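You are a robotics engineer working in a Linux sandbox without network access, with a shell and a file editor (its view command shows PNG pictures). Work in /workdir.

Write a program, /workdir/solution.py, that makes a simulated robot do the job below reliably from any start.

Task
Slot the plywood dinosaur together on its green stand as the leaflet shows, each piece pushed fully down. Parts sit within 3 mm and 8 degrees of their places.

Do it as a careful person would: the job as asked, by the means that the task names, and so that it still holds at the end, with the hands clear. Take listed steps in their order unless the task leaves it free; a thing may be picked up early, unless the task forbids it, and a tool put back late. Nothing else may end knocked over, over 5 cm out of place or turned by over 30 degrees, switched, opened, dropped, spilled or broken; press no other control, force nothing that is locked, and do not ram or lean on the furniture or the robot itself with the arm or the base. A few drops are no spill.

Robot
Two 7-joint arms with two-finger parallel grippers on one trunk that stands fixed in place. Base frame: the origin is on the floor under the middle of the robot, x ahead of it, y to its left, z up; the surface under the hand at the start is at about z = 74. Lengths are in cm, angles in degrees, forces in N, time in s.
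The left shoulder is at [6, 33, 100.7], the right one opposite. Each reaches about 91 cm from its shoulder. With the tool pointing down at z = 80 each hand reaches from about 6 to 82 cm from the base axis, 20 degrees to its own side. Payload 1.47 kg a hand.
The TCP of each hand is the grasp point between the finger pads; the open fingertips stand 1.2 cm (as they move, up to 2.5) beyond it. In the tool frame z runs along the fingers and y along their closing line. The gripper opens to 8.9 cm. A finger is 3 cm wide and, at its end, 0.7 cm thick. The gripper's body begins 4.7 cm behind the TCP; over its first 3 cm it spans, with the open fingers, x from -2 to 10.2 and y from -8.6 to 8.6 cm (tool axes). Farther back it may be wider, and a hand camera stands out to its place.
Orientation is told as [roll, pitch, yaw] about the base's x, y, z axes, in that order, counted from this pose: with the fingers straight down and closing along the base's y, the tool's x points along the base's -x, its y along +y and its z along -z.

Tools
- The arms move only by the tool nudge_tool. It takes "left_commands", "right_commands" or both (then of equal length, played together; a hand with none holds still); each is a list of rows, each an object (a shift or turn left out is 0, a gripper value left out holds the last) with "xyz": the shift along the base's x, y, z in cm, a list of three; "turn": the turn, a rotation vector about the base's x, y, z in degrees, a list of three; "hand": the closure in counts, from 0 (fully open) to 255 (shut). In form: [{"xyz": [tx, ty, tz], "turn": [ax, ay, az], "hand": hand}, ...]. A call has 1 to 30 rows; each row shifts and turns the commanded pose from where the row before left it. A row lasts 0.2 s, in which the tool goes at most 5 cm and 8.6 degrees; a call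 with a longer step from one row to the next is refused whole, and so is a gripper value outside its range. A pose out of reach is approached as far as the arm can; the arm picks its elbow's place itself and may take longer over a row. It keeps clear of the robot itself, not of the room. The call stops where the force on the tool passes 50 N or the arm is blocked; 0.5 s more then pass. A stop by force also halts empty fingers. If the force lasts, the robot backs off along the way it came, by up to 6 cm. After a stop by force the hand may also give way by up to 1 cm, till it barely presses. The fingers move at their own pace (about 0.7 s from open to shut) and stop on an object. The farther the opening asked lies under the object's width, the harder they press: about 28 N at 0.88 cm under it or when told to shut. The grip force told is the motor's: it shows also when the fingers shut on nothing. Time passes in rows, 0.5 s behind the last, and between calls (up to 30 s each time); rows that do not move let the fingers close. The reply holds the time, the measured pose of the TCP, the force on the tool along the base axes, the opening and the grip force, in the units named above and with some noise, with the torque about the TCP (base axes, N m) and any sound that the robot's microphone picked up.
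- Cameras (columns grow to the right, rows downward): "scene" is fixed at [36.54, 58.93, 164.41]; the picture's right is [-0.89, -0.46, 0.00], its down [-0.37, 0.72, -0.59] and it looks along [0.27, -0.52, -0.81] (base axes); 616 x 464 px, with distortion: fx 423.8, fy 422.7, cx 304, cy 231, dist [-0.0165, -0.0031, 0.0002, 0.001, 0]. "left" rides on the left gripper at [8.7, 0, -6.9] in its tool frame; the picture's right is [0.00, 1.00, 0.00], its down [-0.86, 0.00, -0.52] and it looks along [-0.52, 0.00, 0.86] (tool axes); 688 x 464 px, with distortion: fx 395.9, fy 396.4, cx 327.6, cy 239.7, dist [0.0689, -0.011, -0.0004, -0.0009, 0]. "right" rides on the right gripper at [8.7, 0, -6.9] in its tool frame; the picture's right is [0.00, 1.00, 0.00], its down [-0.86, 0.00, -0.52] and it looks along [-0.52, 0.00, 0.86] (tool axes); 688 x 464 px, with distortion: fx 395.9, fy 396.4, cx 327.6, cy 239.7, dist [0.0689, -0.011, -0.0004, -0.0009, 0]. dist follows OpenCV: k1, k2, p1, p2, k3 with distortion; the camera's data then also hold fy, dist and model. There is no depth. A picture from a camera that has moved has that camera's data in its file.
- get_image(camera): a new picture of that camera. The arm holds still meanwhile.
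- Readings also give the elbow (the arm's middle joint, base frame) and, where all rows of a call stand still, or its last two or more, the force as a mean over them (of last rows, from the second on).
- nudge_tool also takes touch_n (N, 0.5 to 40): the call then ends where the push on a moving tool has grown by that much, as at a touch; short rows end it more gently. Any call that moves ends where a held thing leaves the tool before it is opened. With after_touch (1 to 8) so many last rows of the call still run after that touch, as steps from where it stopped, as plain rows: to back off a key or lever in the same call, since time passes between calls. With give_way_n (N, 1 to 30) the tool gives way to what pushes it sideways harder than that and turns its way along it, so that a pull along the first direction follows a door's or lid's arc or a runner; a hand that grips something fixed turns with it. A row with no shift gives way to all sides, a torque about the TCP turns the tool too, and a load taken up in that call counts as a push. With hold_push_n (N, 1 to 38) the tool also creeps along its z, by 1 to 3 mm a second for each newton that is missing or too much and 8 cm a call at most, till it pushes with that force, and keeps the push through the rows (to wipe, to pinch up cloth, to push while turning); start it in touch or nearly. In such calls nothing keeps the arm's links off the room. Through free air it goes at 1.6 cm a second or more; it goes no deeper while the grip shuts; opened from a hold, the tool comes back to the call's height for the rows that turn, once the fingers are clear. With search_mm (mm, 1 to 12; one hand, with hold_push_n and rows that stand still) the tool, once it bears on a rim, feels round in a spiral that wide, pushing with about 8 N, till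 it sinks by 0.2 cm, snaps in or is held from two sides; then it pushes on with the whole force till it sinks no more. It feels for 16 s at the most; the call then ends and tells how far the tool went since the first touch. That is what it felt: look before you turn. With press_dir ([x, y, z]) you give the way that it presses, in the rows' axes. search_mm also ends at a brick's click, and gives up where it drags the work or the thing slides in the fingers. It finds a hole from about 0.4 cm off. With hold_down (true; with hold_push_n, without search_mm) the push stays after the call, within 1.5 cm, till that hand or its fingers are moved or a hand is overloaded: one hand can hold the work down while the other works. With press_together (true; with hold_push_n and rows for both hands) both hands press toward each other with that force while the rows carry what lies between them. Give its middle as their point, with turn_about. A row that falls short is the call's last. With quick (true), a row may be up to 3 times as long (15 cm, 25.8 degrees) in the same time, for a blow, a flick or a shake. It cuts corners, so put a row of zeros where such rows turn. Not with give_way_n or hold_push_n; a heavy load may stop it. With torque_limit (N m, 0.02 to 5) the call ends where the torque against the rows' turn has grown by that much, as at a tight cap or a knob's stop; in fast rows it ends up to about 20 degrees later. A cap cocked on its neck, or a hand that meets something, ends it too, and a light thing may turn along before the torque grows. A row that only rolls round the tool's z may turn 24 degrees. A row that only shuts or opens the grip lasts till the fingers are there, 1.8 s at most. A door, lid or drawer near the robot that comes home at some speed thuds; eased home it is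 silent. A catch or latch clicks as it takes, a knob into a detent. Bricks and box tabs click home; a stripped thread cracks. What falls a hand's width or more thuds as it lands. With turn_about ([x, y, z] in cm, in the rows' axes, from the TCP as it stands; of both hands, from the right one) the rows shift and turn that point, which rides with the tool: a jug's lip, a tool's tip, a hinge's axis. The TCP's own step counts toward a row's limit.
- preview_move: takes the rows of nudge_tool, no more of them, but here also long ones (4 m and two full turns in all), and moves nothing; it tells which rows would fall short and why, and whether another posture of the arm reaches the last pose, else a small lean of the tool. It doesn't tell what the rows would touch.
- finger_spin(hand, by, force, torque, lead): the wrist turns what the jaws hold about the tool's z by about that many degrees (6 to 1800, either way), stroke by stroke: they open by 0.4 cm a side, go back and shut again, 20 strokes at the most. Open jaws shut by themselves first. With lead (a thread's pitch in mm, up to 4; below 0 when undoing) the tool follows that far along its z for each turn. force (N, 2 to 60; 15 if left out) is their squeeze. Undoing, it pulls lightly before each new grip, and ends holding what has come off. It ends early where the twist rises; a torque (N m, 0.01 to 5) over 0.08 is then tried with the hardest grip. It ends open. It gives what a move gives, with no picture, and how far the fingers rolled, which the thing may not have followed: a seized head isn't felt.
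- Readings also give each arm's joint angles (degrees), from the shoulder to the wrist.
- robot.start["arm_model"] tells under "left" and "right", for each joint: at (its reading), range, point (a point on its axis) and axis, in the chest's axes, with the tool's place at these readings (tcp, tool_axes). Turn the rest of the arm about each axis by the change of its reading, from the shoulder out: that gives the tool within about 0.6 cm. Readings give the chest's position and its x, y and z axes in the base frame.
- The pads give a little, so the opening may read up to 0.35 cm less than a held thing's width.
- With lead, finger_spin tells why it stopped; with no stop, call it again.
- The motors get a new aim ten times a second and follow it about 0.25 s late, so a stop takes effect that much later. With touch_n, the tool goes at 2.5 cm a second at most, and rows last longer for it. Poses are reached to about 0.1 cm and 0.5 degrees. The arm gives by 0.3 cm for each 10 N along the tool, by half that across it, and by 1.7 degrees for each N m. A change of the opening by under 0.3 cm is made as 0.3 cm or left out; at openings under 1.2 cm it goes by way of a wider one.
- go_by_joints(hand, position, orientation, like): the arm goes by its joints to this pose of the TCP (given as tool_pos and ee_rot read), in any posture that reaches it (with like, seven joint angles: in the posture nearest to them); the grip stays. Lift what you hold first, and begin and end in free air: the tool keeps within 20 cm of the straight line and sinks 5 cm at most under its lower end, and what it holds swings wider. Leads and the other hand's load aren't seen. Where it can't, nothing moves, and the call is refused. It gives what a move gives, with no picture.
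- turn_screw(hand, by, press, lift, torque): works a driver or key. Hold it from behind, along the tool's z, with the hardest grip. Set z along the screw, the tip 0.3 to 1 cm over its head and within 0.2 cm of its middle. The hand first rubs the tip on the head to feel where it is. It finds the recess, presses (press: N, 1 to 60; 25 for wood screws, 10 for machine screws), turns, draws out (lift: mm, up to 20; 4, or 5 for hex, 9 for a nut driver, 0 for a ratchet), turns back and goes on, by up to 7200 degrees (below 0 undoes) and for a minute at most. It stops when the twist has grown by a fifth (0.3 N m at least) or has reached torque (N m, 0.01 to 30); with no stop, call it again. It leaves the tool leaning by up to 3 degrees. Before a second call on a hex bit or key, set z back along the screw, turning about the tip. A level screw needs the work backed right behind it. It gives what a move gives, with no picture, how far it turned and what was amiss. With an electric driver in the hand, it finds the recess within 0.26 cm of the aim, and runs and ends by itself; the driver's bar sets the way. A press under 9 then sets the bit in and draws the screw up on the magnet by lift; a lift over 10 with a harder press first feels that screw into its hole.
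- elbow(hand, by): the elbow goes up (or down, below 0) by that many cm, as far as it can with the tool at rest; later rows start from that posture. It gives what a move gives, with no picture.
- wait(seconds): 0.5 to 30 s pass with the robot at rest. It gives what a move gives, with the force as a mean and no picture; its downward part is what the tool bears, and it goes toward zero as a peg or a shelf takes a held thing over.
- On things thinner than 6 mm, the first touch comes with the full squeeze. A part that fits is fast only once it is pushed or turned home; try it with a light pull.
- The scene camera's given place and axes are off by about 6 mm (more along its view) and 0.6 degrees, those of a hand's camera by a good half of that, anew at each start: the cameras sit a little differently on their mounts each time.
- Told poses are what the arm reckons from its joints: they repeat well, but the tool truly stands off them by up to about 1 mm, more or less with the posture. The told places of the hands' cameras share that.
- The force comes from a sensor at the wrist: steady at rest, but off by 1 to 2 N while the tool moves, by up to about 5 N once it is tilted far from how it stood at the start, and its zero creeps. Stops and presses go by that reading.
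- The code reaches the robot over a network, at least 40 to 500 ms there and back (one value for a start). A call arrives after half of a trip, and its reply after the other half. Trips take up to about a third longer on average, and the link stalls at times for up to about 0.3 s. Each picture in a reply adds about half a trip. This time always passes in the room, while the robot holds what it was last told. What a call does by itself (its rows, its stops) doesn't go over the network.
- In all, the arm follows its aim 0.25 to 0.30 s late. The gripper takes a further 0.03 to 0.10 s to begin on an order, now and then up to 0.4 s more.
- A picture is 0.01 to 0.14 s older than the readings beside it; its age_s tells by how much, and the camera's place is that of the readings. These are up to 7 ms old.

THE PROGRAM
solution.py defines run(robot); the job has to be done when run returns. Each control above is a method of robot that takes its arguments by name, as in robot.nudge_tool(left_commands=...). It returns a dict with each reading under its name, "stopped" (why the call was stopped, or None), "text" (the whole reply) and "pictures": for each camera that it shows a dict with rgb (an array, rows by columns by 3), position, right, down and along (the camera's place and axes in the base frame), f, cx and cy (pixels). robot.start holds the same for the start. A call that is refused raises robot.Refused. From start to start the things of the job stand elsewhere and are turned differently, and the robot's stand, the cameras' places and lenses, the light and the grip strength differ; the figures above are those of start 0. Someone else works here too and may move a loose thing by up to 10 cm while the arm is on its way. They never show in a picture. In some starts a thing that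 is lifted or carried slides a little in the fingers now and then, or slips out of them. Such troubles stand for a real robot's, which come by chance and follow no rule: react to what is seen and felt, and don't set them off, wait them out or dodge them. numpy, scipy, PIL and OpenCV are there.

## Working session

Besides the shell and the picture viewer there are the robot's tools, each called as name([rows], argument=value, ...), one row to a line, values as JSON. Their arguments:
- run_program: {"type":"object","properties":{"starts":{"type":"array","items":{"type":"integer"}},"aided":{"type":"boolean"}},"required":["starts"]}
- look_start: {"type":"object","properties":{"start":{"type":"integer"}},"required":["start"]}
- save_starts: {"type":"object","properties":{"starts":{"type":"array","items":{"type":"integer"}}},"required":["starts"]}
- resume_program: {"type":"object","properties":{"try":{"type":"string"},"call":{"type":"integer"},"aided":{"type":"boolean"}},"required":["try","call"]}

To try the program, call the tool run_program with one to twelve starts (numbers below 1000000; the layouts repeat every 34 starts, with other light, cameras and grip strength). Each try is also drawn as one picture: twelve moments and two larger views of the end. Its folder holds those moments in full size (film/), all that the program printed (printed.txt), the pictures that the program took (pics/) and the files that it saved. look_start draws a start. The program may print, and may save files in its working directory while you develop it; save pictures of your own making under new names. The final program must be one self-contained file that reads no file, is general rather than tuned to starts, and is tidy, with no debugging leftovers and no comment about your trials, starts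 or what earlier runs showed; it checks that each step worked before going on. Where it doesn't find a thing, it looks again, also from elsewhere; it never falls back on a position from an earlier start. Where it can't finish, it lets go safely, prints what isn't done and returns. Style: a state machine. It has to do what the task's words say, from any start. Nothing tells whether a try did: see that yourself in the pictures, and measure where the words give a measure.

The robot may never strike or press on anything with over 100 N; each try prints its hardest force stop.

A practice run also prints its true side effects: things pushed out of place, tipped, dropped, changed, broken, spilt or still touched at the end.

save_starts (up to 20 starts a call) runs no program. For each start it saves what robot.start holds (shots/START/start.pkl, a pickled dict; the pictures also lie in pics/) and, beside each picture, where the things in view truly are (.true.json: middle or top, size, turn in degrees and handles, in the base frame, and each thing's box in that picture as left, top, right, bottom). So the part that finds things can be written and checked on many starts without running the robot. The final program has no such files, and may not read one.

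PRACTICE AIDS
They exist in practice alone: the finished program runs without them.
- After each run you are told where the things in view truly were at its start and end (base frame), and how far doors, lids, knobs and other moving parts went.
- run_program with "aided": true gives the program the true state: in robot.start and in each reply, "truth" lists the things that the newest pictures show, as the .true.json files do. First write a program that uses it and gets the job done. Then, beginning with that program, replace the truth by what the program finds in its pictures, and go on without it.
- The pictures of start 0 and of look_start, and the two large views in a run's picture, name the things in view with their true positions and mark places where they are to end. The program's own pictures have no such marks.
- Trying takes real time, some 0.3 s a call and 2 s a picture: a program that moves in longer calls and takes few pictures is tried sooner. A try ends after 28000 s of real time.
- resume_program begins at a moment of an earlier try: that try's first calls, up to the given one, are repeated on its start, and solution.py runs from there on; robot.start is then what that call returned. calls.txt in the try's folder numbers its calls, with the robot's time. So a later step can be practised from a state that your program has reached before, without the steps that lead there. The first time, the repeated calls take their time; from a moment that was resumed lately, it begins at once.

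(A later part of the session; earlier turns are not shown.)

```bash
cd /workdir && ls && wc -l src/* && cat src/00_head* src/20_parts* src/30_vision*
```

```text
build.sh
dev
pics
runs
shots
solution.py
src
src_v1
src_v2
src_v3
start0
view
   12 src/00_head.py
  216 src/10_geometry.py
  194 src/20_parts.py
  166 src/30_vision.py
  250 src/40_arm.py
  239 src/50_scene.py
  156 src/55_search.py
   65 src/58_grips.py
  224 src/60_plan.py
  446 src/70_job.py
 1968 total
"""Slots the plywood dinosaur together on its green stand."""

import contextlib
import itertools
import math
from collections import Counter, namedtuple

import cv2
import numpy as np
from scipy.spatial.transform import Rotation, Slerp




def arc(centre, radii, start, end, count):
    angles = np.radians(np.linspace(start, end, count))
    return list(np.stack([np.cos(angles), np.sin(angles)], 1) * radii + centre)


def mirrored(half):
    return [(x, y) for x, y in half] + [(-x, y) for x, y in half[::-1] if x > 1e-6]


# ---------------------------------------------------------------- the kit
# A piece's own frame has x across it, y up from its lowest edge and z through the ply.
# The stand's frame has x toward the tail and z up from the table.

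TABLE_Z = 74.0
PLY = 0.6
SLOT = 0.31
CHAMFER = 0.15
UPRIGHT = turn("x", 90)
CROSSWISE = turn("z", 90) @ UPRIGHT
FLIP = turn("y", 180)

# Hue (degrees), its tolerance, and the least and the most saturation.
COLOURS = {
    "wood": (33, 7, 0.36, 0.68), "stand": (105, 17, 0.42, 0.8),
    "red": (0, 7, 0.6, 1), "orange": (20, 6, 0.75, 1), "yellow": (44, 6, 0.7, 1),
    "green": (120, 16, 0.42, 1), "teal": (172, 18, 0.4, 1), "blue": (220, 14, 0.35, 1),
    "purple": (277, 22, 0.35, 1), "pink": (341, 10, 0.45, 0.85), "brown": (21, 6, 0.45, 0.84),
    "white": (0, 360, -1, 0.38),
}
IN_SHADE = {"white": "wood"}

# The backbone's twelve slots from the head to the tail, and the height of each one's end.
STATIONS = ["horns", "frill", "red rib", "front legs", "orange rib", "yellow rib", "green rib", "teal rib",
            "hind legs", "blue rib", "purple rib", "pink rib"]
STATION_X = dict(zip(STATIONS, 2.8 * (np.arange(12) - 5.5)))
STATION_SEAT = dict(zip(STATIONS, (2.54, 3.16, 3.94, 4.46, 5.17, 5.69, 5.52, 5.36, 4.56, 3.76, 2.4, 1.3)))
BACKBONE_ON_STAND = shift(0.4, 0, 9.24)
GROOVES = 3.5 * (np.arange(6) - 2.5)
GROOVE_FLOOR = 0.8

LEAFLET = ["front legs", "hind legs", "backbone", "orange rib", "red rib", "teal rib", "green rib", "yellow rib",
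           "pink rib", "purple rib", "blue rib", "horns", "frill"]

# Height, end of the slot, and the outer and inner ellipse (half width, half height, height of the middle).
RIBS = {
    "red": (9.6, 4.98, (4.0, 5.24, 2.75), (2.6, 2.77, 0.73)),
    "orange": (10.96, 6.19, (5.0, 5.95, 3.4), (3.62, 3.79, 0.88)),
    "yellow": (11.81, 6.96, (5.7, 6.35, 3.84), (4.3, 4.44, 1.03)),
    "green": (11.35, 6.58, (5.4, 6.12, 3.63), (4.0, 4.04, 1.02)),
    "teal": (10.42, 5.71, (4.7, 5.68, 3.13), (3.33, 3.39, 0.8)),
    "blue": (8.71, 4.19, (3.5, 4.78, 2.31), (2.15, 2.23, 0.46)),
    "purple": (7.72, 3.4, (2.8, 4.25, 1.87), (1.43, 1.52, 0.39)),
    "pink": (6.64, 2.69, (2.2, 3.55, 1.48), (0.82, 1.08, 0.23)),
}


def upright(T):
    """The pose of a piece at T, without its lean."""
    return shift(*T[:3, 3]) @ turn("z", bearing(T[:, 0])) @ UPRIGHT


def slot_side(seat, mouth):
    """Half of a slot on a piece's middle line, from its end to its mouth."""
    return [(0, seat), (SLOT, seat), (SLOT, mouth + math.copysign(CHAMFER, seat - mouth)), (SLOT + CHAMFER, mouth)]


def rib_outline(height, seat, outer, inner):
    def flank(ellipse, top_x):
        a, b, middle = ellipse
        return arc((0, middle), (a, b), -math.degrees(math.asin(middle / b)),
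                   math.degrees(math.acos(top_x / a)), int(3 + 2.5 * b))
    arch = flank(inner, SLOT + CHAMFER)
    knob = arc((0, height - 0.7), (0.7, 0.7), 17, 90, 4)
    return mirrored(slot_side(seat, arch[-1][1]) + arch[-2::-1] + flank(outer, 1.08) + knob)


def legs_outline(height, foot, shoulder):
    leg = [(-1.9, 9.4), (-1.2, 6.9), (-1, 3.2), (-1, CHAMFER), (CHAMFER - 1, 0), (1 - CHAMFER, 0), (1, CHAMFER),
           (1, 3.2), (1.4, 7.07)]
    belly = [(0, 9.1), (foot / 2 - 0.95, 9.18)]
    return mirrored(belly + [(foot + x, y) for x, y in leg] + shoulder + slot_side(height - 1.8, height)[::-1])


def frill_outline():
    half = slot_side(2.0, 0) + arc((0, 3.43), (4.03, 4.25), -54, -22, 3)
    for angle, lobe in zip((0, 30, 60), arc((0, 3.43), (4.06, 4.25), 0, 60, 3)):
        half += arc(lobe, (0.83, 0.83), angle - 100, angle + 100, 8)
    return mirrored(half + arc((0, 7.68), (0.83, 0.83), -10, 90, 4))


def horns_outline():
    return mirrored(slot_side(1.8, 0) + [(1.7, 0), (2, 0.3), (2, 3.8), (2.3, 6), (1.92, 7.82), (1.7, 8.1), (1.46, 8.1),
                                         (1.31, 7.82), (1.13, 6.2), (0.55, 4.8), (0, 4.8)])


def backbone_outline():
    back = [(-21.47, 0.6), (-21.27, 1.3), (-20.1, 2.76), (-20.1, 4.57), (-18.74, 3.59), (-16.04, 4.66), (-12.72, 5.21),
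            (-9.24, 6.37), (-4.24, 7.55), (-1.63, 8.06), (6.11, 7.53), (9.82, 5.88), (13.26, 3.89), (16.24, 2.43),
            (20.05, 0.56)]
    belly = [(-21.47, 0.4), (-21, 0), (-17.05, 0), (-14.54, 0.49), (-11.74, 1.34), (-7.04, 2.41), (-1.56, 3.26),
             (5.26, 3), (9.54, 1.86), (13.04, 0.5), (15.8, 0), (20.05, 0)]

    def slotted(line, names, inward):
        points = [p for p in line if all(abs(p[0] - STATION_X[name]) > 0.55 for name in names)]
        for name in names:
            x, seat = STATION_X[name], STATION_SEAT[name]
            xs = x + np.array([-SLOT - CHAMFER, -SLOT, SLOT, SLOT + CHAMFER])
            mouth = list(zip(xs, np.interp(xs, *zip(*line)) + inward * CHAMFER * np.array([0, 1, 1, 0])))
            at = sum(p[0] < x for p in points)
            points[at:at] = mouth[:2] + [(x - SLOT, seat), (x + SLOT, seat)] + mouth[2:]
        return points

    legs = [name for name in STATIONS if name.endswith("legs")]
    return slotted(back, [name for name in STATIONS if name not in legs], -1) + slotted(belly, legs, 1)[::-1]


def stand_shape():
    corners = [(13.8, 5.3), (-13.8, 5.3), (-13.8, -5.3), (13.8, -5.3)]
    outline = [p for i, corner in enumerate(corners) for p in arc(corner, (2.2, 2.2), 90 * i, 90 * i + 90, 7)]
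    return Shape([outline], 0, 2.6, "stand")


def grooved_shape(width, length, grooves):
    top = [(x + side * 0.375, z) for x in grooves
           for side, z in ((-1, 2.2), (-1, GROOVE_FLOOR), (1, GROOVE_FLOOR), (1, 2.2))]
    outline = [(-width / 2, 0), (-width / 2, 2.2)] + top + [(width / 2, 2.2), (width / 2, 0)]
    return Shape([outline], -length / 2, length / 2, "wood", 0.5)


class Base(Body):
    """What stands flat on the table: the stand, a slotted block, the grooved batten or the leaflet."""

    def __init__(self, name, shape, attitude, size=None, grooves=()):
        self.name, self.size, self.grooves = name, size, grooves
        self.link = Link(np.eye(4))
        self.found = False
        super().__init__(shape, self.link, Link(attitude))

    def put(self, x, y, yaw, doubt):
        self.link.reset(shift(x, y, TABLE_Z) @ turn("z", yaw), (doubt, doubt, 0.05, 0.05, 0.05, 4 * doubt))

    @property
    def place(self):
        return self.link.T[0, 3], self.link.T[1, 3], bearing(self.link.T[:, 0])


class Piece(Body):
    """A plywood piece. Goal is its pose on the stand; it meets its slot `stroke` above that."""

    def __init__(self, name, outline, colour, goal, stroke, bite):
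        super().__init__(Shape([outline], -PLY / 2, PLY / 2, colour))
        self.name, self.goal, self.stroke, self.bite = name, goal, stroke, bite
        self.turns, self.faces = [np.eye(4)], [np.eye(4)]
        (self.faces if name == "backbone" else self.turns).append(FLIP)
        self.holder = self.link = self.last_seen = None

    def attach(self, holder, T, sigma):
        """From now on the piece goes with the holder, at about the pose T in the holder's frame."""
        self.holder, self.link = holder, Link(T, sigma)
        self.chain = (holder.link, self.link)

    def lose(self):
        self.holder, self.last_seen = None, self.middle


def make_bases():
    block = grooved_shape(21.5, 13, GROOVES)
    grooves = [shift(x, 0, GROOVE_FLOOR) @ CROSSWISE for x in GROOVES]
    return [Base("stand", stand_shape(), np.eye(4), (32, 15, 2.6)),
            Base("batten", grooved_shape(5, 42, [0]), CROSSWISE, (42, 5, 2.2), [shift(z=GROOVE_FLOOR) @ UPRIGHT]),
            Base("block", block, UPRIGHT, (21.5, 13, 2.2), grooves),
            Base("block", block, UPRIGHT, (21.5, 13, 2.2), grooves)]


def make_leaflet():
    return Base("leaflet", Shape([[(9.65, 0), (-3.9, 26.5), (-9.65, 0)]], -21, 21, "white", 0.6), CROSSWISE)


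def make_pieces():
    def crossing(name, outline, colour, seat, stroke, bite):
        goal = BACKBONE_ON_STAND @ shift(STATION_X[name], 0, STATION_SEAT[name] - seat) @ CROSSWISE
        return Piece(name, outline, colour, goal, stroke, bite)

    front = legs_outline(14.7, 3.3, [(3.93, 12.1), (3.48, 13), (3.1, 13.7), (2.56, 14.2), (2.02, 14.55), (1.3, 14.7)])
    hind = legs_outline(14.8, 4.4, [(5.03, 12.3), (4.56, 13.1), (4.08, 13.8), (3.42, 14.3), (2.78, 14.65), (2.2, 14.8)])
    pieces = [crossing("front legs", front, "wood", 12.9, 1.8, 3.5),
              crossing("hind legs", hind, "wood", 13.0, 1.8, 3.5),
              Piece("backbone", backbone_outline(), "wood", BACKBONE_ON_STAND @ UPRIGHT, 4.0, 3.5),
              crossing("horns", horns_outline(), "white", 1.8, 4.2, 3.3),
              crossing("frill", frill_outline(), "brown", 2.0, 4.3, 3.0)]
    pieces += [crossing(f"{colour} rib", rib_outline(*rib), colour, rib[1], 4.2, 2.2) for colour, rib in RIBS.items()]
    return sorted(pieces, key=lambda piece: LEAFLET.index(piece.name))


# ---------------------------------------------------------------- fitting shapes to pictures

class View:
    """A picture, its camera's place, and the bodies that may stand in front of the lens."""

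    def __init__(self, picture, chain, white, blinds=()):
        self.chain, self.blinds = chain, list(blinds)
        self.focal = np.array([picture["f"], picture.get("fy", picture["f"])])
        self.centre = np.array([picture["cx"], picture["cy"]])
        self.lens = np.array(picture.get("dist", np.zeros(5)), float)
        self.rgb = cv2.GaussianBlur(np.asarray(picture["rgb"], np.float32) / np.float32(white), (0, 0), 0.7)
        self.size = np.array(self.rgb.shape[1::-1])
        self.masks = {}

    @property
    def T(self):
        return chained(self.chain)

    def match(self, colour, pixels):
        """How well the pixels have that colour, from 0 to 1."""
        if colour not in self.masks:
            hue, tolerance, least, most = COLOURS[colour]
            h, s, v = cv2.split(cv2.cvtColor(self.rgb, cv2.COLOR_RGB2HSV))
            fits = np.clip(2 - np.abs(wrap(h - hue)) / tolerance, 0, 1)
            fits *= np.clip(1 + np.minimum(s - least, most - s) / 0.12, 0, 1)
            self.masks[colour] = np.uint8(255 * fits * np.clip(v / 10 - 1, 0, 1))
        return self.sample(self.masks[colour], pixels) / np.float32(255)

    def project(self, points):
        """Pixels of points of the base frame; far outside the picture for those not in view."""
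        local = apply(inverse(self.T), points)
        depth = np.maximum(local[..., 2], 0.5)
        x, y = local[..., 0] / depth, local[..., 1] / depth
        k1, k2, p1, p2, k3 = self.lens
        r2 = np.minimum(x * x + y * y, 2)
        gain = 1 + r2 * (k1 + r2 * (k2 + r2 * k3))
        bent = np.stack([x * gain + 2 * p1 * x * y + p2 * (r2 + 2 * x * x),
                         y * gain + 2 * p2 * x * y + p1 * (r2 + 2 * y * y)], -1)
        return np.where(((r2 < 2) & (depth > 0.5))[..., None], bent * self.focal + self.centre, -1000)

    def shows(self, pixels, border=0):
        return ((pixels >= border) & (pixels <= self.size - 1 - border)).all(-1)

    def distance(self, point):
        """From the camera to the point; infinite if that is outside the picture."""
        return math.dist(self.T[:3, 3], point) if self.shows(self.project(point)) else math.inf

    @staticmethod
    def sample(image, pixels):
        return cv2.remap(image, pixels.astype(np.float32), None, cv2.INTER_LINEAR, borderMode=cv2.BORDER_REPLICATE)

    def unhidden(self, points, bodies, margin=0.1):
        seen = np.ones(len(points), bool)
        eye = self.T[:3, 3]
        for body in [*bodies, *self.blinds]:
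            back = inverse(body.T)
            seen[seen] = ~body.shape.hides(apply(back, points[seen]), apply(back, eye), margin)
        return seen


class Edges:
    """The edges of one body that one view should show, and the picture's edges near them."""

    def __init__(self, view, body, others, reach):
        self.view, self.body = view, body
        shape, T = body.shape, body.T
        eye = apply(inverse(T), view.T[:3, 3])
        sight = eye - shape.points
        far = np.linalg.norm(sight, axis=1)
        sight /= far[:, None]
        facing_a, facing_b = np.sum(sight * shape.normals_a, 1), np.sum(sight * shape.normals_b, 1)
        outline = (facing_a > 0) != (facing_b > 0)
        rim_pixels = facing_b * (shape.high[2] - shape.low[2]) * view.focal[0] / far
        blurred = (shape.tangents[:, 2] == 0) & (rim_pixels > 0.7) & (rim_pixels < 2.5)
        crease = (facing_a > 0) & (rim_pixels > 2.5) & shape.sharp
        keep = np.flatnonzero((outline | crease) & ~blurred & (np.abs(np.sum(sight * shape.tangents, 1)) < 0.97))
        keep = keep[view.shows(view.project(apply(T, shape.points[keep])), 4)]
        lifted = shape.points[keep] + 0.03 * (shape.normals_a[keep] + shape.normals_b[keep])
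        keep = keep[~shape.hides(lifted, eye, -0.025)]
        keep = keep[view.unhidden(apply(T, shape.points[keep]), [b for b in others if b is not body])]
        self.points, self.outline = shape.points[keep], outline[keep]
        self.count = len(keep)
        if self.count:
            self.pixels = view.project(apply(T, self.points))
            along = view.project(apply(T, self.points + 0.01 * shape.tangents[keep])) - self.pixels
            along /= np.linalg.norm(along, axis=1, keepdims=True)
            self.across = along[:, ::-1] * (1, -1)
            inward = -0.01 * (shape.normals_a[keep] + shape.normals_b[keep])
            inward = view.project(apply(T, self.points + inward)) - self.pixels
            self.across[np.sum(inward * self.across, 1) > 0] *= -1
            self._find_steps(along, int(reach) + 4)

    def _find_steps(self, along, reach):
        """Steps of colour on a line across each edge point: where they lie and how likely they are."""
        offsets = np.arange(-reach, reach + 1)
        lines = self.pixels[:, None] + offsets[:, None] * self.across[:, None]
        rgb = sum(self.view.sample(self.view.rgb, lines + k * along[:, None]) for k in (-1.5, 0, 1.5)) / 3
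        slope = np.linalg.norm(rgb[:, 2:] - rgb[:, :-2], axis=2)
        before, here, after = slope[:, :-2], slope[:, 1:-1], slope[:, 2:]
        peak = (here >= before) & (here > after)
        self.steps = offsets[2:-2] + peak * 0.5 * (after - before) / np.maximum(2 * here - before - after, 1e-6)
        contrast = here / (rgb[:, 2:-2].mean(2) + 30)
        match = self.view.match(self.body.shape.colour, lines)
        inside, outside = match[:, :-4], match[:, 4:]
        suits = np.where(self.outline[:, None], (0.05 + 0.95 * inside) * (1 - 0.6 * outside),
                         0.05 + 0.6 * np.minimum(inside, outside))
        self.likely = peak * np.clip((contrast - 0.04) / 0.16, 0, 1) * suits

    def moved(self, points):
        return np.sum((self.view.project(points) - self.pixels) * self.across, 1)

    def errors(self, spread):
        """For each point, the pixels to the edge that it most likely belongs to, and a weight."""
        to_steps = self.steps - self.moved(apply(self.body.T, self.points))[:, None]
        votes = self.likely * np.exp(-0.5 * (to_steps / spread) ** 2)
        total = votes.sum(1)
        return np.sum(votes * to_steps, 1) / (total + 1e-9), total / (total + 0.15)

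    def jacobian(self, free):
        points = apply(self.body.T, self.points)
        moved = self.moved(points)
        slope = np.stack([(self.moved(points + 1e-3 * axis) - moved) * 1e3 for axis in np.eye(3)], 1)
        columns = np.zeros((self.count, len(free), 6))
        for chain, sign in ((self.body.chain, 1), (self.view.chain, -1)):
            T = np.eye(4)
            for link in chain:
                axes = (T @ link.base)[:3, :3]
                T = T @ link.T
                if link in free:
                    twist = np.hstack([slope @ axes, np.cross(points - T[:3, 3], slope) @ axes])
                    columns[:, free.index(link)] += sign * twist * link.sigma
        return columns.reshape(self.count, -1)


def edges_in(shots, reach):
    found = [Edges(view, body, [*bodies, *others], reach) for view, bodies, others in shots for body in bodies]
    return [edges for edges in found if edges.count]


def fit(shots, free, reaches=(8, 4, 2)):
    """Moves the free links till the bodies' edges lie on those in the pictures.

    Each shot is (view, bodies to fit, other bodies that may hide them).
    """
    for reach in reaches:
        found = edges_in(shots, reach)
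        for spread in np.array([0.6, 0.5, 0.4, 0.35]) * reach:
            spread = max(spread, 0.8)
            normal = np.eye(6 * len(free))
            pull = -np.concatenate([link.change for link in free])
            for edges in found:
                errors, weights = edges.errors(spread)
                jacobian = edges.jacobian(free)
                weighted = jacobian.T * (weights / (1 + spread ** 2))
                normal += weighted @ jacobian
                pull += weighted @ errors
            for link, step in zip(free, np.linalg.solve(normal, pull).reshape(-1, 6)):
                link.step(step)


def agreement(shots):
    """The share of the bodies' outlines that the pictures show where they should be."""
    weights = [edges.errors(1.0)[1][edges.outline] for edges in edges_in(shots, 2)]
    return sum(np.sum(w > 0.4) for w in weights) / (sum(len(w) for w in weights) + 5)
```

```bash
cd /workdir && cat src/50_scene* && cat dev/st.py && ls dev && ls -d */ | head -50
```

```text
# ---------------------------------------------------------------- what is where

MAP_CELL = 0.5
MAP_X, MAP_Y = np.arange(15, 120, MAP_CELL), np.arange(-70, 105, MAP_CELL)

# How far a piece may be off its nominal pose: along and about its own x, y and z.
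IN_GROOVE = (0.4, 0.02, 0.05, 1.0, 0.3, 0.05)
IN_HAND = (0.3, 0.3, 0.03, 0.3, 0.3, 3.0)
IN_PLACE = (0.03, 0.05, 0.03, 0.3, 0.2, 0.2)
AT_REST = (0.15, 0.15, 0.15, 0.7, 0.7, 0.7)
LOOSE = (0.5, 0.5, 0.5, 8, 8, 8)
FOUND, AGREES, MISSING = 0.55, 0.45, 0.3


def map_cells(points):
    return tuple(np.clip(np.rint((points[..., axis] - marks[0]) / MAP_CELL), 0, len(marks) - 1).astype(int)
                 for axis, marks in ((1, MAP_Y), (0, MAP_X)))


class TableMap:
    """The views' colours, laid onto a level plane."""

    def __init__(self, views, z, bodies=()):
        points = grid(MAP_X, MAP_Y, z)
        self.views = [(view, view.project(points)) for view in views]
        self.seen = []
        for view, pixels in self.views:
            seen = view.shows(pixels)
            seen[seen] = view.unhidden(points[seen], bodies, 0.3)
            steepness = (view.T[2, 3] - z) / np.linalg.norm(view.T[:3, 3] - points, axis=-1)
            self.seen.append(seen * steepness ** 6)

    def mean(self, measure):
        """For each cell, the mean over the views of measure(view, pixels); zero where no view shows it."""
        total = sum(seen * measure(view, pixels) for (view, pixels), seen in zip(self.views, self.seen))
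        return np.float32(total / (sum(self.seen) + 0.01))

    def matches(self, colours, distance, radius, yaws, count):
        """Where an outline (given by its distance function) is best filled by the colours and not overrun.
        Pale colours count less, as shadows take on the tint of the room."""
        def strength(view, pixels):
            rgb = view.sample(view.rgb, pixels) + 1
            saturation = 1 - rgb.min(-1) / rgb.max(-1)
            return np.max([view.match(colour, pixels) for colour in colours], 0) * np.clip((saturation - 0.28) / 0.27, 0, 1)

        has, lacks = self.mean(strength), self.mean(lambda *where: 1 - strength(*where))
        steps = np.arange(-round(radius / MAP_CELL), round(radius / MAP_CELL) + 1) * MAP_CELL
        around = grid(steps, steps, 0)
        scores = []
        for yaw in yaws:
            outside = distance(apply(turn("z", -yaw), around))
            inner, ring = outside < -0.1, (outside > 0.4) & (outside < 2.5)
            scores.append(sum(cv2.filter2D(image, -1, np.float32(area / area.sum()), borderType=cv2.BORDER_CONSTANT)
                              for image, area in ((has, inner), (lacks, ring))) - 1)
        best, which = np.max(scores, 0), np.argmax(scores, 0)
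        for _ in range(count):
            row, column = np.unravel_index(best.argmax(), best.shape)
            yield MAP_X[column], MAP_Y[row], yaws[which[row, column]]
            cv2.circle(best, (int(column), int(row)), round(2.5 / MAP_CELL), -1, -1)
            best -= 0.1 * (np.hypot(MAP_X - MAP_X[column], (MAP_Y - MAP_Y[row])[:, None]) < 10)


class Scene:
    """The bases and the pieces, kept up to date from pictures."""

    def __init__(self):
        self.bases, self.pieces = make_bases(), make_pieces()
        self.stand = self.bases[0]
        self.table, self.leaflet = Base("table", None, np.eye(4)), make_leaflet()
        self.backdrop = {}
        self.backbone = next(piece for piece in self.pieces if piece.name == "backbone")

    def bodies(self, without=()):
        known = [base for base in (*self.bases, self.leaflet) if base.found]
        known += [piece for piece in self.pieces if piece.holder]
        return [body for body in known if body not in without]

    def group(self, base):
        return [base] + [piece for piece in self.pieces if piece.holder is base]

    def unmounted(self):
        return [piece for piece in self.pieces if piece.holder is not self.stand]

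    def note_found(self, piece, T):
        """Books a piece that was found at T as mounted, as standing in a groove or as lying loose."""
        for way in piece.turns:
            off, askew = gap(T @ way, self.as_mounted(piece).T)
            if off < 0.25 and askew < 4:
                return piece.attach(self.stand, piece.goal, IN_PLACE)
        for base, seat in self.parking_places(piece):
            aside = apply(inverse(base.link.T @ seat), T[:3, 3])[0]
            for way in piece.turns:
                off, askew = gap(T @ way, base.link.T @ seat @ shift(aside))
                if off < 0.25 and askew < 4 and abs(aside) < 3.5:
                    return piece.attach(base, seat @ shift(aside), IN_GROOVE)
        return piece.attach(self.table, T, AT_REST)

    def stroke(self, piece, holder):
        """How far the piece goes down from the mouth of its slot or groove."""
        return piece.stroke if holder is self.stand else holder.size[2] - GROOVE_FLOOR

    def as_mounted(self, piece):
        return Body(piece.shape, self.stand.link, Link(piece.goal))

    def note_backdrop(self, views):
        """Notes where on the table's plane the room has a piece's colour: floor, wall, leaflet, the table itself."""
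        table = TableMap(views, TABLE_Z, self.bodies())
        for colour in {piece.shape.colour for piece in self.pieces}:
            lacks = table.mean(lambda view, pixels: 1 - view.match(colour, pixels))
            self.backdrop[colour] = cv2.erode(lacks, np.ones((3, 3))) < 0.5

    def shots(self, views, bodies):
        return [(view, bodies, self.bodies(without=bodies)) for view in views]

    def agreement(self, views, *bodies):
        return agreement(self.shots(views, bodies))

    def refit(self, views, base, held=None):
        """Fits a base, its pieces and a held piece anew, as the first view's hand reckons places.
        Tells how well the base and its pieces agree with the views."""
        base.put(*base.place, doubt=0.5)
        bodies = self.group(base) + [held] * bool(held)
        cameras = [view.chain[0] for view in views[1:]]
        fit(self.shots(views, bodies), cameras + [body.link for body in (base, held) if body], (10, 6, 3))
        fit(self.shots(views, bodies), cameras + [body.link for body in bodies], (3, 2))
        return self.agreement(views, *self.group(base))

    def refit_piece(self, views, piece):
        """Fits one piece anew, as the first view's hand reckons places. Tells how well it agrees with the views."""
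        fit(self.shots(views, [piece]), [piece.link, *(view.chain[0] for view in views[1:])], (10, 6, 3, 2))
        return self.agreement(views, piece)

    def forget_missing(self, views, pieces):
        """Books the pieces that the views don't show in their places as lost, and returns them."""
        missing = [piece for piece in pieces if piece.holder and self.agreement(views, piece) < MISSING]
        for piece in missing:
            piece.lose()
        return missing

    def find_in_hand(self, views, piece):
        """Fits a held piece, which may have slid or turned between the pads. Tells how far a point of it has moved."""
        arm, before = piece.holder, piece.T
        sigma = IN_HAND if arm.holds_faces() else LOOSE
        for _ in range(3):
            piece.attach(arm, piece.link.T, sigma)
            score = self.refit_piece(views, piece)
        if min(self.agreement([view], piece) for view in views) < 0.7:
            other_score, T = Search(self, views, piece).in_hand(sigma)
            if other_score > max(score, AGREES) + 0.1:
                piece.attach(arm, inverse(arm.T) @ T, sigma)
        piece.attach(arm, clamped(piece.link.T) if arm.holds_faces() else piece.link.T, sigma)
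        return np.linalg.norm(apply(piece.T - before, piece.shape.points), axis=1).max()

    def find_base(self, views, base):
        """Searches the whole table for a base, with the pieces that it is known to hold."""
        length, width, height = base.size
        colours = set(COLOURS) - {"white", "stand", "green"} if base.name == "block" else [base.shape.colour]
        twins = [other for other in self.bases if other is not base and other.found and other.name == base.name]
        before, tried = base.place, []
        for x, y, yaw in TableMap(views, TABLE_Z + height).matches(
                colours, lambda p: (np.abs(p[..., :2]) - (length / 2, width / 2)).max(-1),
                math.hypot(length, width) / 2 + 3, np.arange(0, 180, 3), 12):
            if any(math.dist((x, y), twin.place[:2]) < width - 2 for twin in twins):
                continue
            nearest = [min(views, key=lambda view: np.abs(view.project((x, y, TABLE_Z)) / view.size - 0.5).max())]
            for end in (0, 180):
                base.put(x, y, yaw + end, doubt=1)
                fit(self.shots(nearest, self.group(base)), [base.link], (10, 6, 3, 2))
                if base is not self.stand or self.head_mark_lead(views) > 0:
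                    tried.append((self.agreement(nearest, *self.group(base)), base.place))
        score, place = max(tried + [(AGREES, before)])
        base.put(*place, doubt=0.5)
        base.found = base.found or score > AGREES
        return score > AGREES

    def pin_down(self, views, base):
        """Fits a base from several places around the supposed one, as a shadow or a groove can pass for its edge."""
        supposed, (_, _, yaw), options = base.link.T, base.place, []
        for offset in ((0, 0), (0, 1.3), (0, -1.3), (1.3, 0), (-1.3, 0), (3.5, 0), (-3.5, 0)):
            base.put(*apply(supposed, (*offset, 0))[:2], yaw, doubt=1)
            fit(self.shots(views, self.group(base)), [base.link], (8, 4, 2))
            options.append((self.agreement(views, *self.group(base)), base.place))
        base.put(*max(options)[1], doubt=0.5)

    def find_leaflet(self, views):
        """Finds the leaflet by the step from bright to dark all round its front, in the view that looks farthest ahead."""
        leaflet = self.leaflet
        view = max(views, key=lambda view: apply(view.T, (0, 0, 50))[0])
        corners = apply(CROSSWISE, [(*leaflet.shape.loops[0][i], z * leaflet.shape.high[2])
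                                    for i, z in ((1, -1), (0, -1), (0, 1), (1, 1))])
        rim = np.vstack([np.linspace(a, b, 12) for a, b in zip(corners, corners[1:])])
        inward = 0.04 * (corners.mean(0) - rim)
        places = grid(MAP_X[::2], MAP_Y[::2], TABLE_Z).reshape(-1, 1, 3)
        paleness = np.log(view.rgb.min(2) + 5)
        options = []
        for yaw in range(40, 141, 2):
            inner, outer = (view.project(places + apply(turn("z", yaw), rim + side * inward)) for side in (1, -1))
            steps = np.clip(view.sample(paleness, inner) - view.sample(paleness, outer), -0.25, 0.25)
            scores = (steps * view.shows(outer)).sum(1)
            options.append((scores.max(), (*places[scores.argmax(), 0, :2], yaw)))
        leaflet.put(*max(options)[1], doubt=1)
        fit(self.shots([view], [leaflet]), [leaflet.link], (4, 2))
        leaflet.found = self.agreement([view], leaflet) > MISSING

    def head_mark_lead(self, views):
        """How much more white print the stand shows at its head end than at its tail end."""
        patch = grid(np.arange(8.5, 15, 0.1), np.arange(-1.5, 1.5, 0.1), self.stand.size[2])
        print_at = {0: [0], 180: [0]}
        for view, end in itertools.product(views, print_at):
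            points = apply(self.stand.T @ turn("z", end), patch).reshape(-1, 3)
            pixels = view.project(points)
            seen = view.shows(pixels) & view.unhidden(points, self.bodies(without=[self.stand]), 0.3)
            if seen.mean() > 0.3:
                print_at[end].append(1 - view.match("stand", pixels[None, seen]).mean())
        return max(print_at[180]) - max(print_at[0])

    def find_stored(self, views, piece):
        """Finds in which groove the piece stands."""
        options = []
        for base, seat in self.parking_places(piece):
            piece.attach(base, seat, IN_GROOVE)
            fit(self.shots(views, [piece]), [piece.link], (5, 2))
            options.append((self.agreement(views, piece), base, piece.link.T))
        score, base, T = best_of(options)
        piece.attach(base, T, IN_GROOVE)
        if score < AGREES:
            piece.lose()

    def parking_places(self, piece):
        """The free seats that the grooves offer to the piece."""
        for base in self.bases:
            if base.name == "batten" or piece is not self.backbone:
                offsets = range(-14, 15, 7) if base.name == "batten" and piece is not self.backbone else [0]
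                for groove, offset, way in itertools.product(base.grooves, offsets, piece.faces):
                    if all(abs((inverse(groove) @ other.link.T)[2, 3]) > 1
                           for other in self.group(base)[1:] if other is not piece):
                        yield base, groove @ way @ shift(offset - piece.shape.middle[0])
from dumps import *
import types,time
st=pickle.load(open('/workdir/shots/0/start.pkl','rb'))
def state(f):
    d=pickle.load(open(f,'rb')); j=Job(types.SimpleNamespace(start=st)); S=j.scene; Hs=S.bases+[S.table,*j.arms]
    for b,pl in zip(S.bases,d['bases']): b.put(*pl,.5); b.found=True
    if d.get('leaflet'): S.leaflet.put(*d['leaflet'],.5); S.leaflet.found=True
    for a,(T,o,h) in zip(j.arms,d['arms']): a.link.reset(T,(0,)*6); a.opening=o; a.holding=h
    for p in list(S.pieces):
        if p.name in d['pieces']: i,T=d['pieces'][p.name]; p.attach(Hs[i],T,IN_GROOVE)
        elif p.name in d['lost']: p.last_seen=d['lost'][p.name]
        else: S.pieces.remove(p)
    V=[]
    for side,p,T,op in d['pics']:
        p=dict(p,rgb=cv2.imdecode(p['rgb'],1))
        V.append(View(p,(Link(camera_pose(p),(.06,)*6),Link(d['me'][side])),d['white'][side],finger_bodies(T,op)))
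    S.backdrop={k:np.pad(v,((0,len(MAP_Y)-v.shape[0]),(0,len(MAP_X)-v.shape[1])),constant_values=True) for k,v in d['backdrop'].items()}; j.tried=d['tried']
    return d,j,S,V
base.py
cal1.py
cal2.py
cal3.py
chk.py
chk2.py
col2.py
colors.py
drop1.py
drop2.py
drop3.py
dumps.py
ed.py
ev.py
ex1.py
ex2.py
ex3.py
ex4.py
ex5.py
ex6.py
ex7.py
fk2.py
fs.py
hook.py
ins1.py
l2.py
layouts.py
lib.py
mont.py
mount30.pkl
r2.py
reach.py
rect.py
st.py
sum.py
t2.py
t3.py
t_base.py
t_find.py
t_gather.py
t_leaf.py
t_lost.py
t_plan.py
t_rescue.py
t_search.py
dev/
pics/
runs/
shots/
src/
src_v1/
src_v2/
src_v3/
start0/
view/
```

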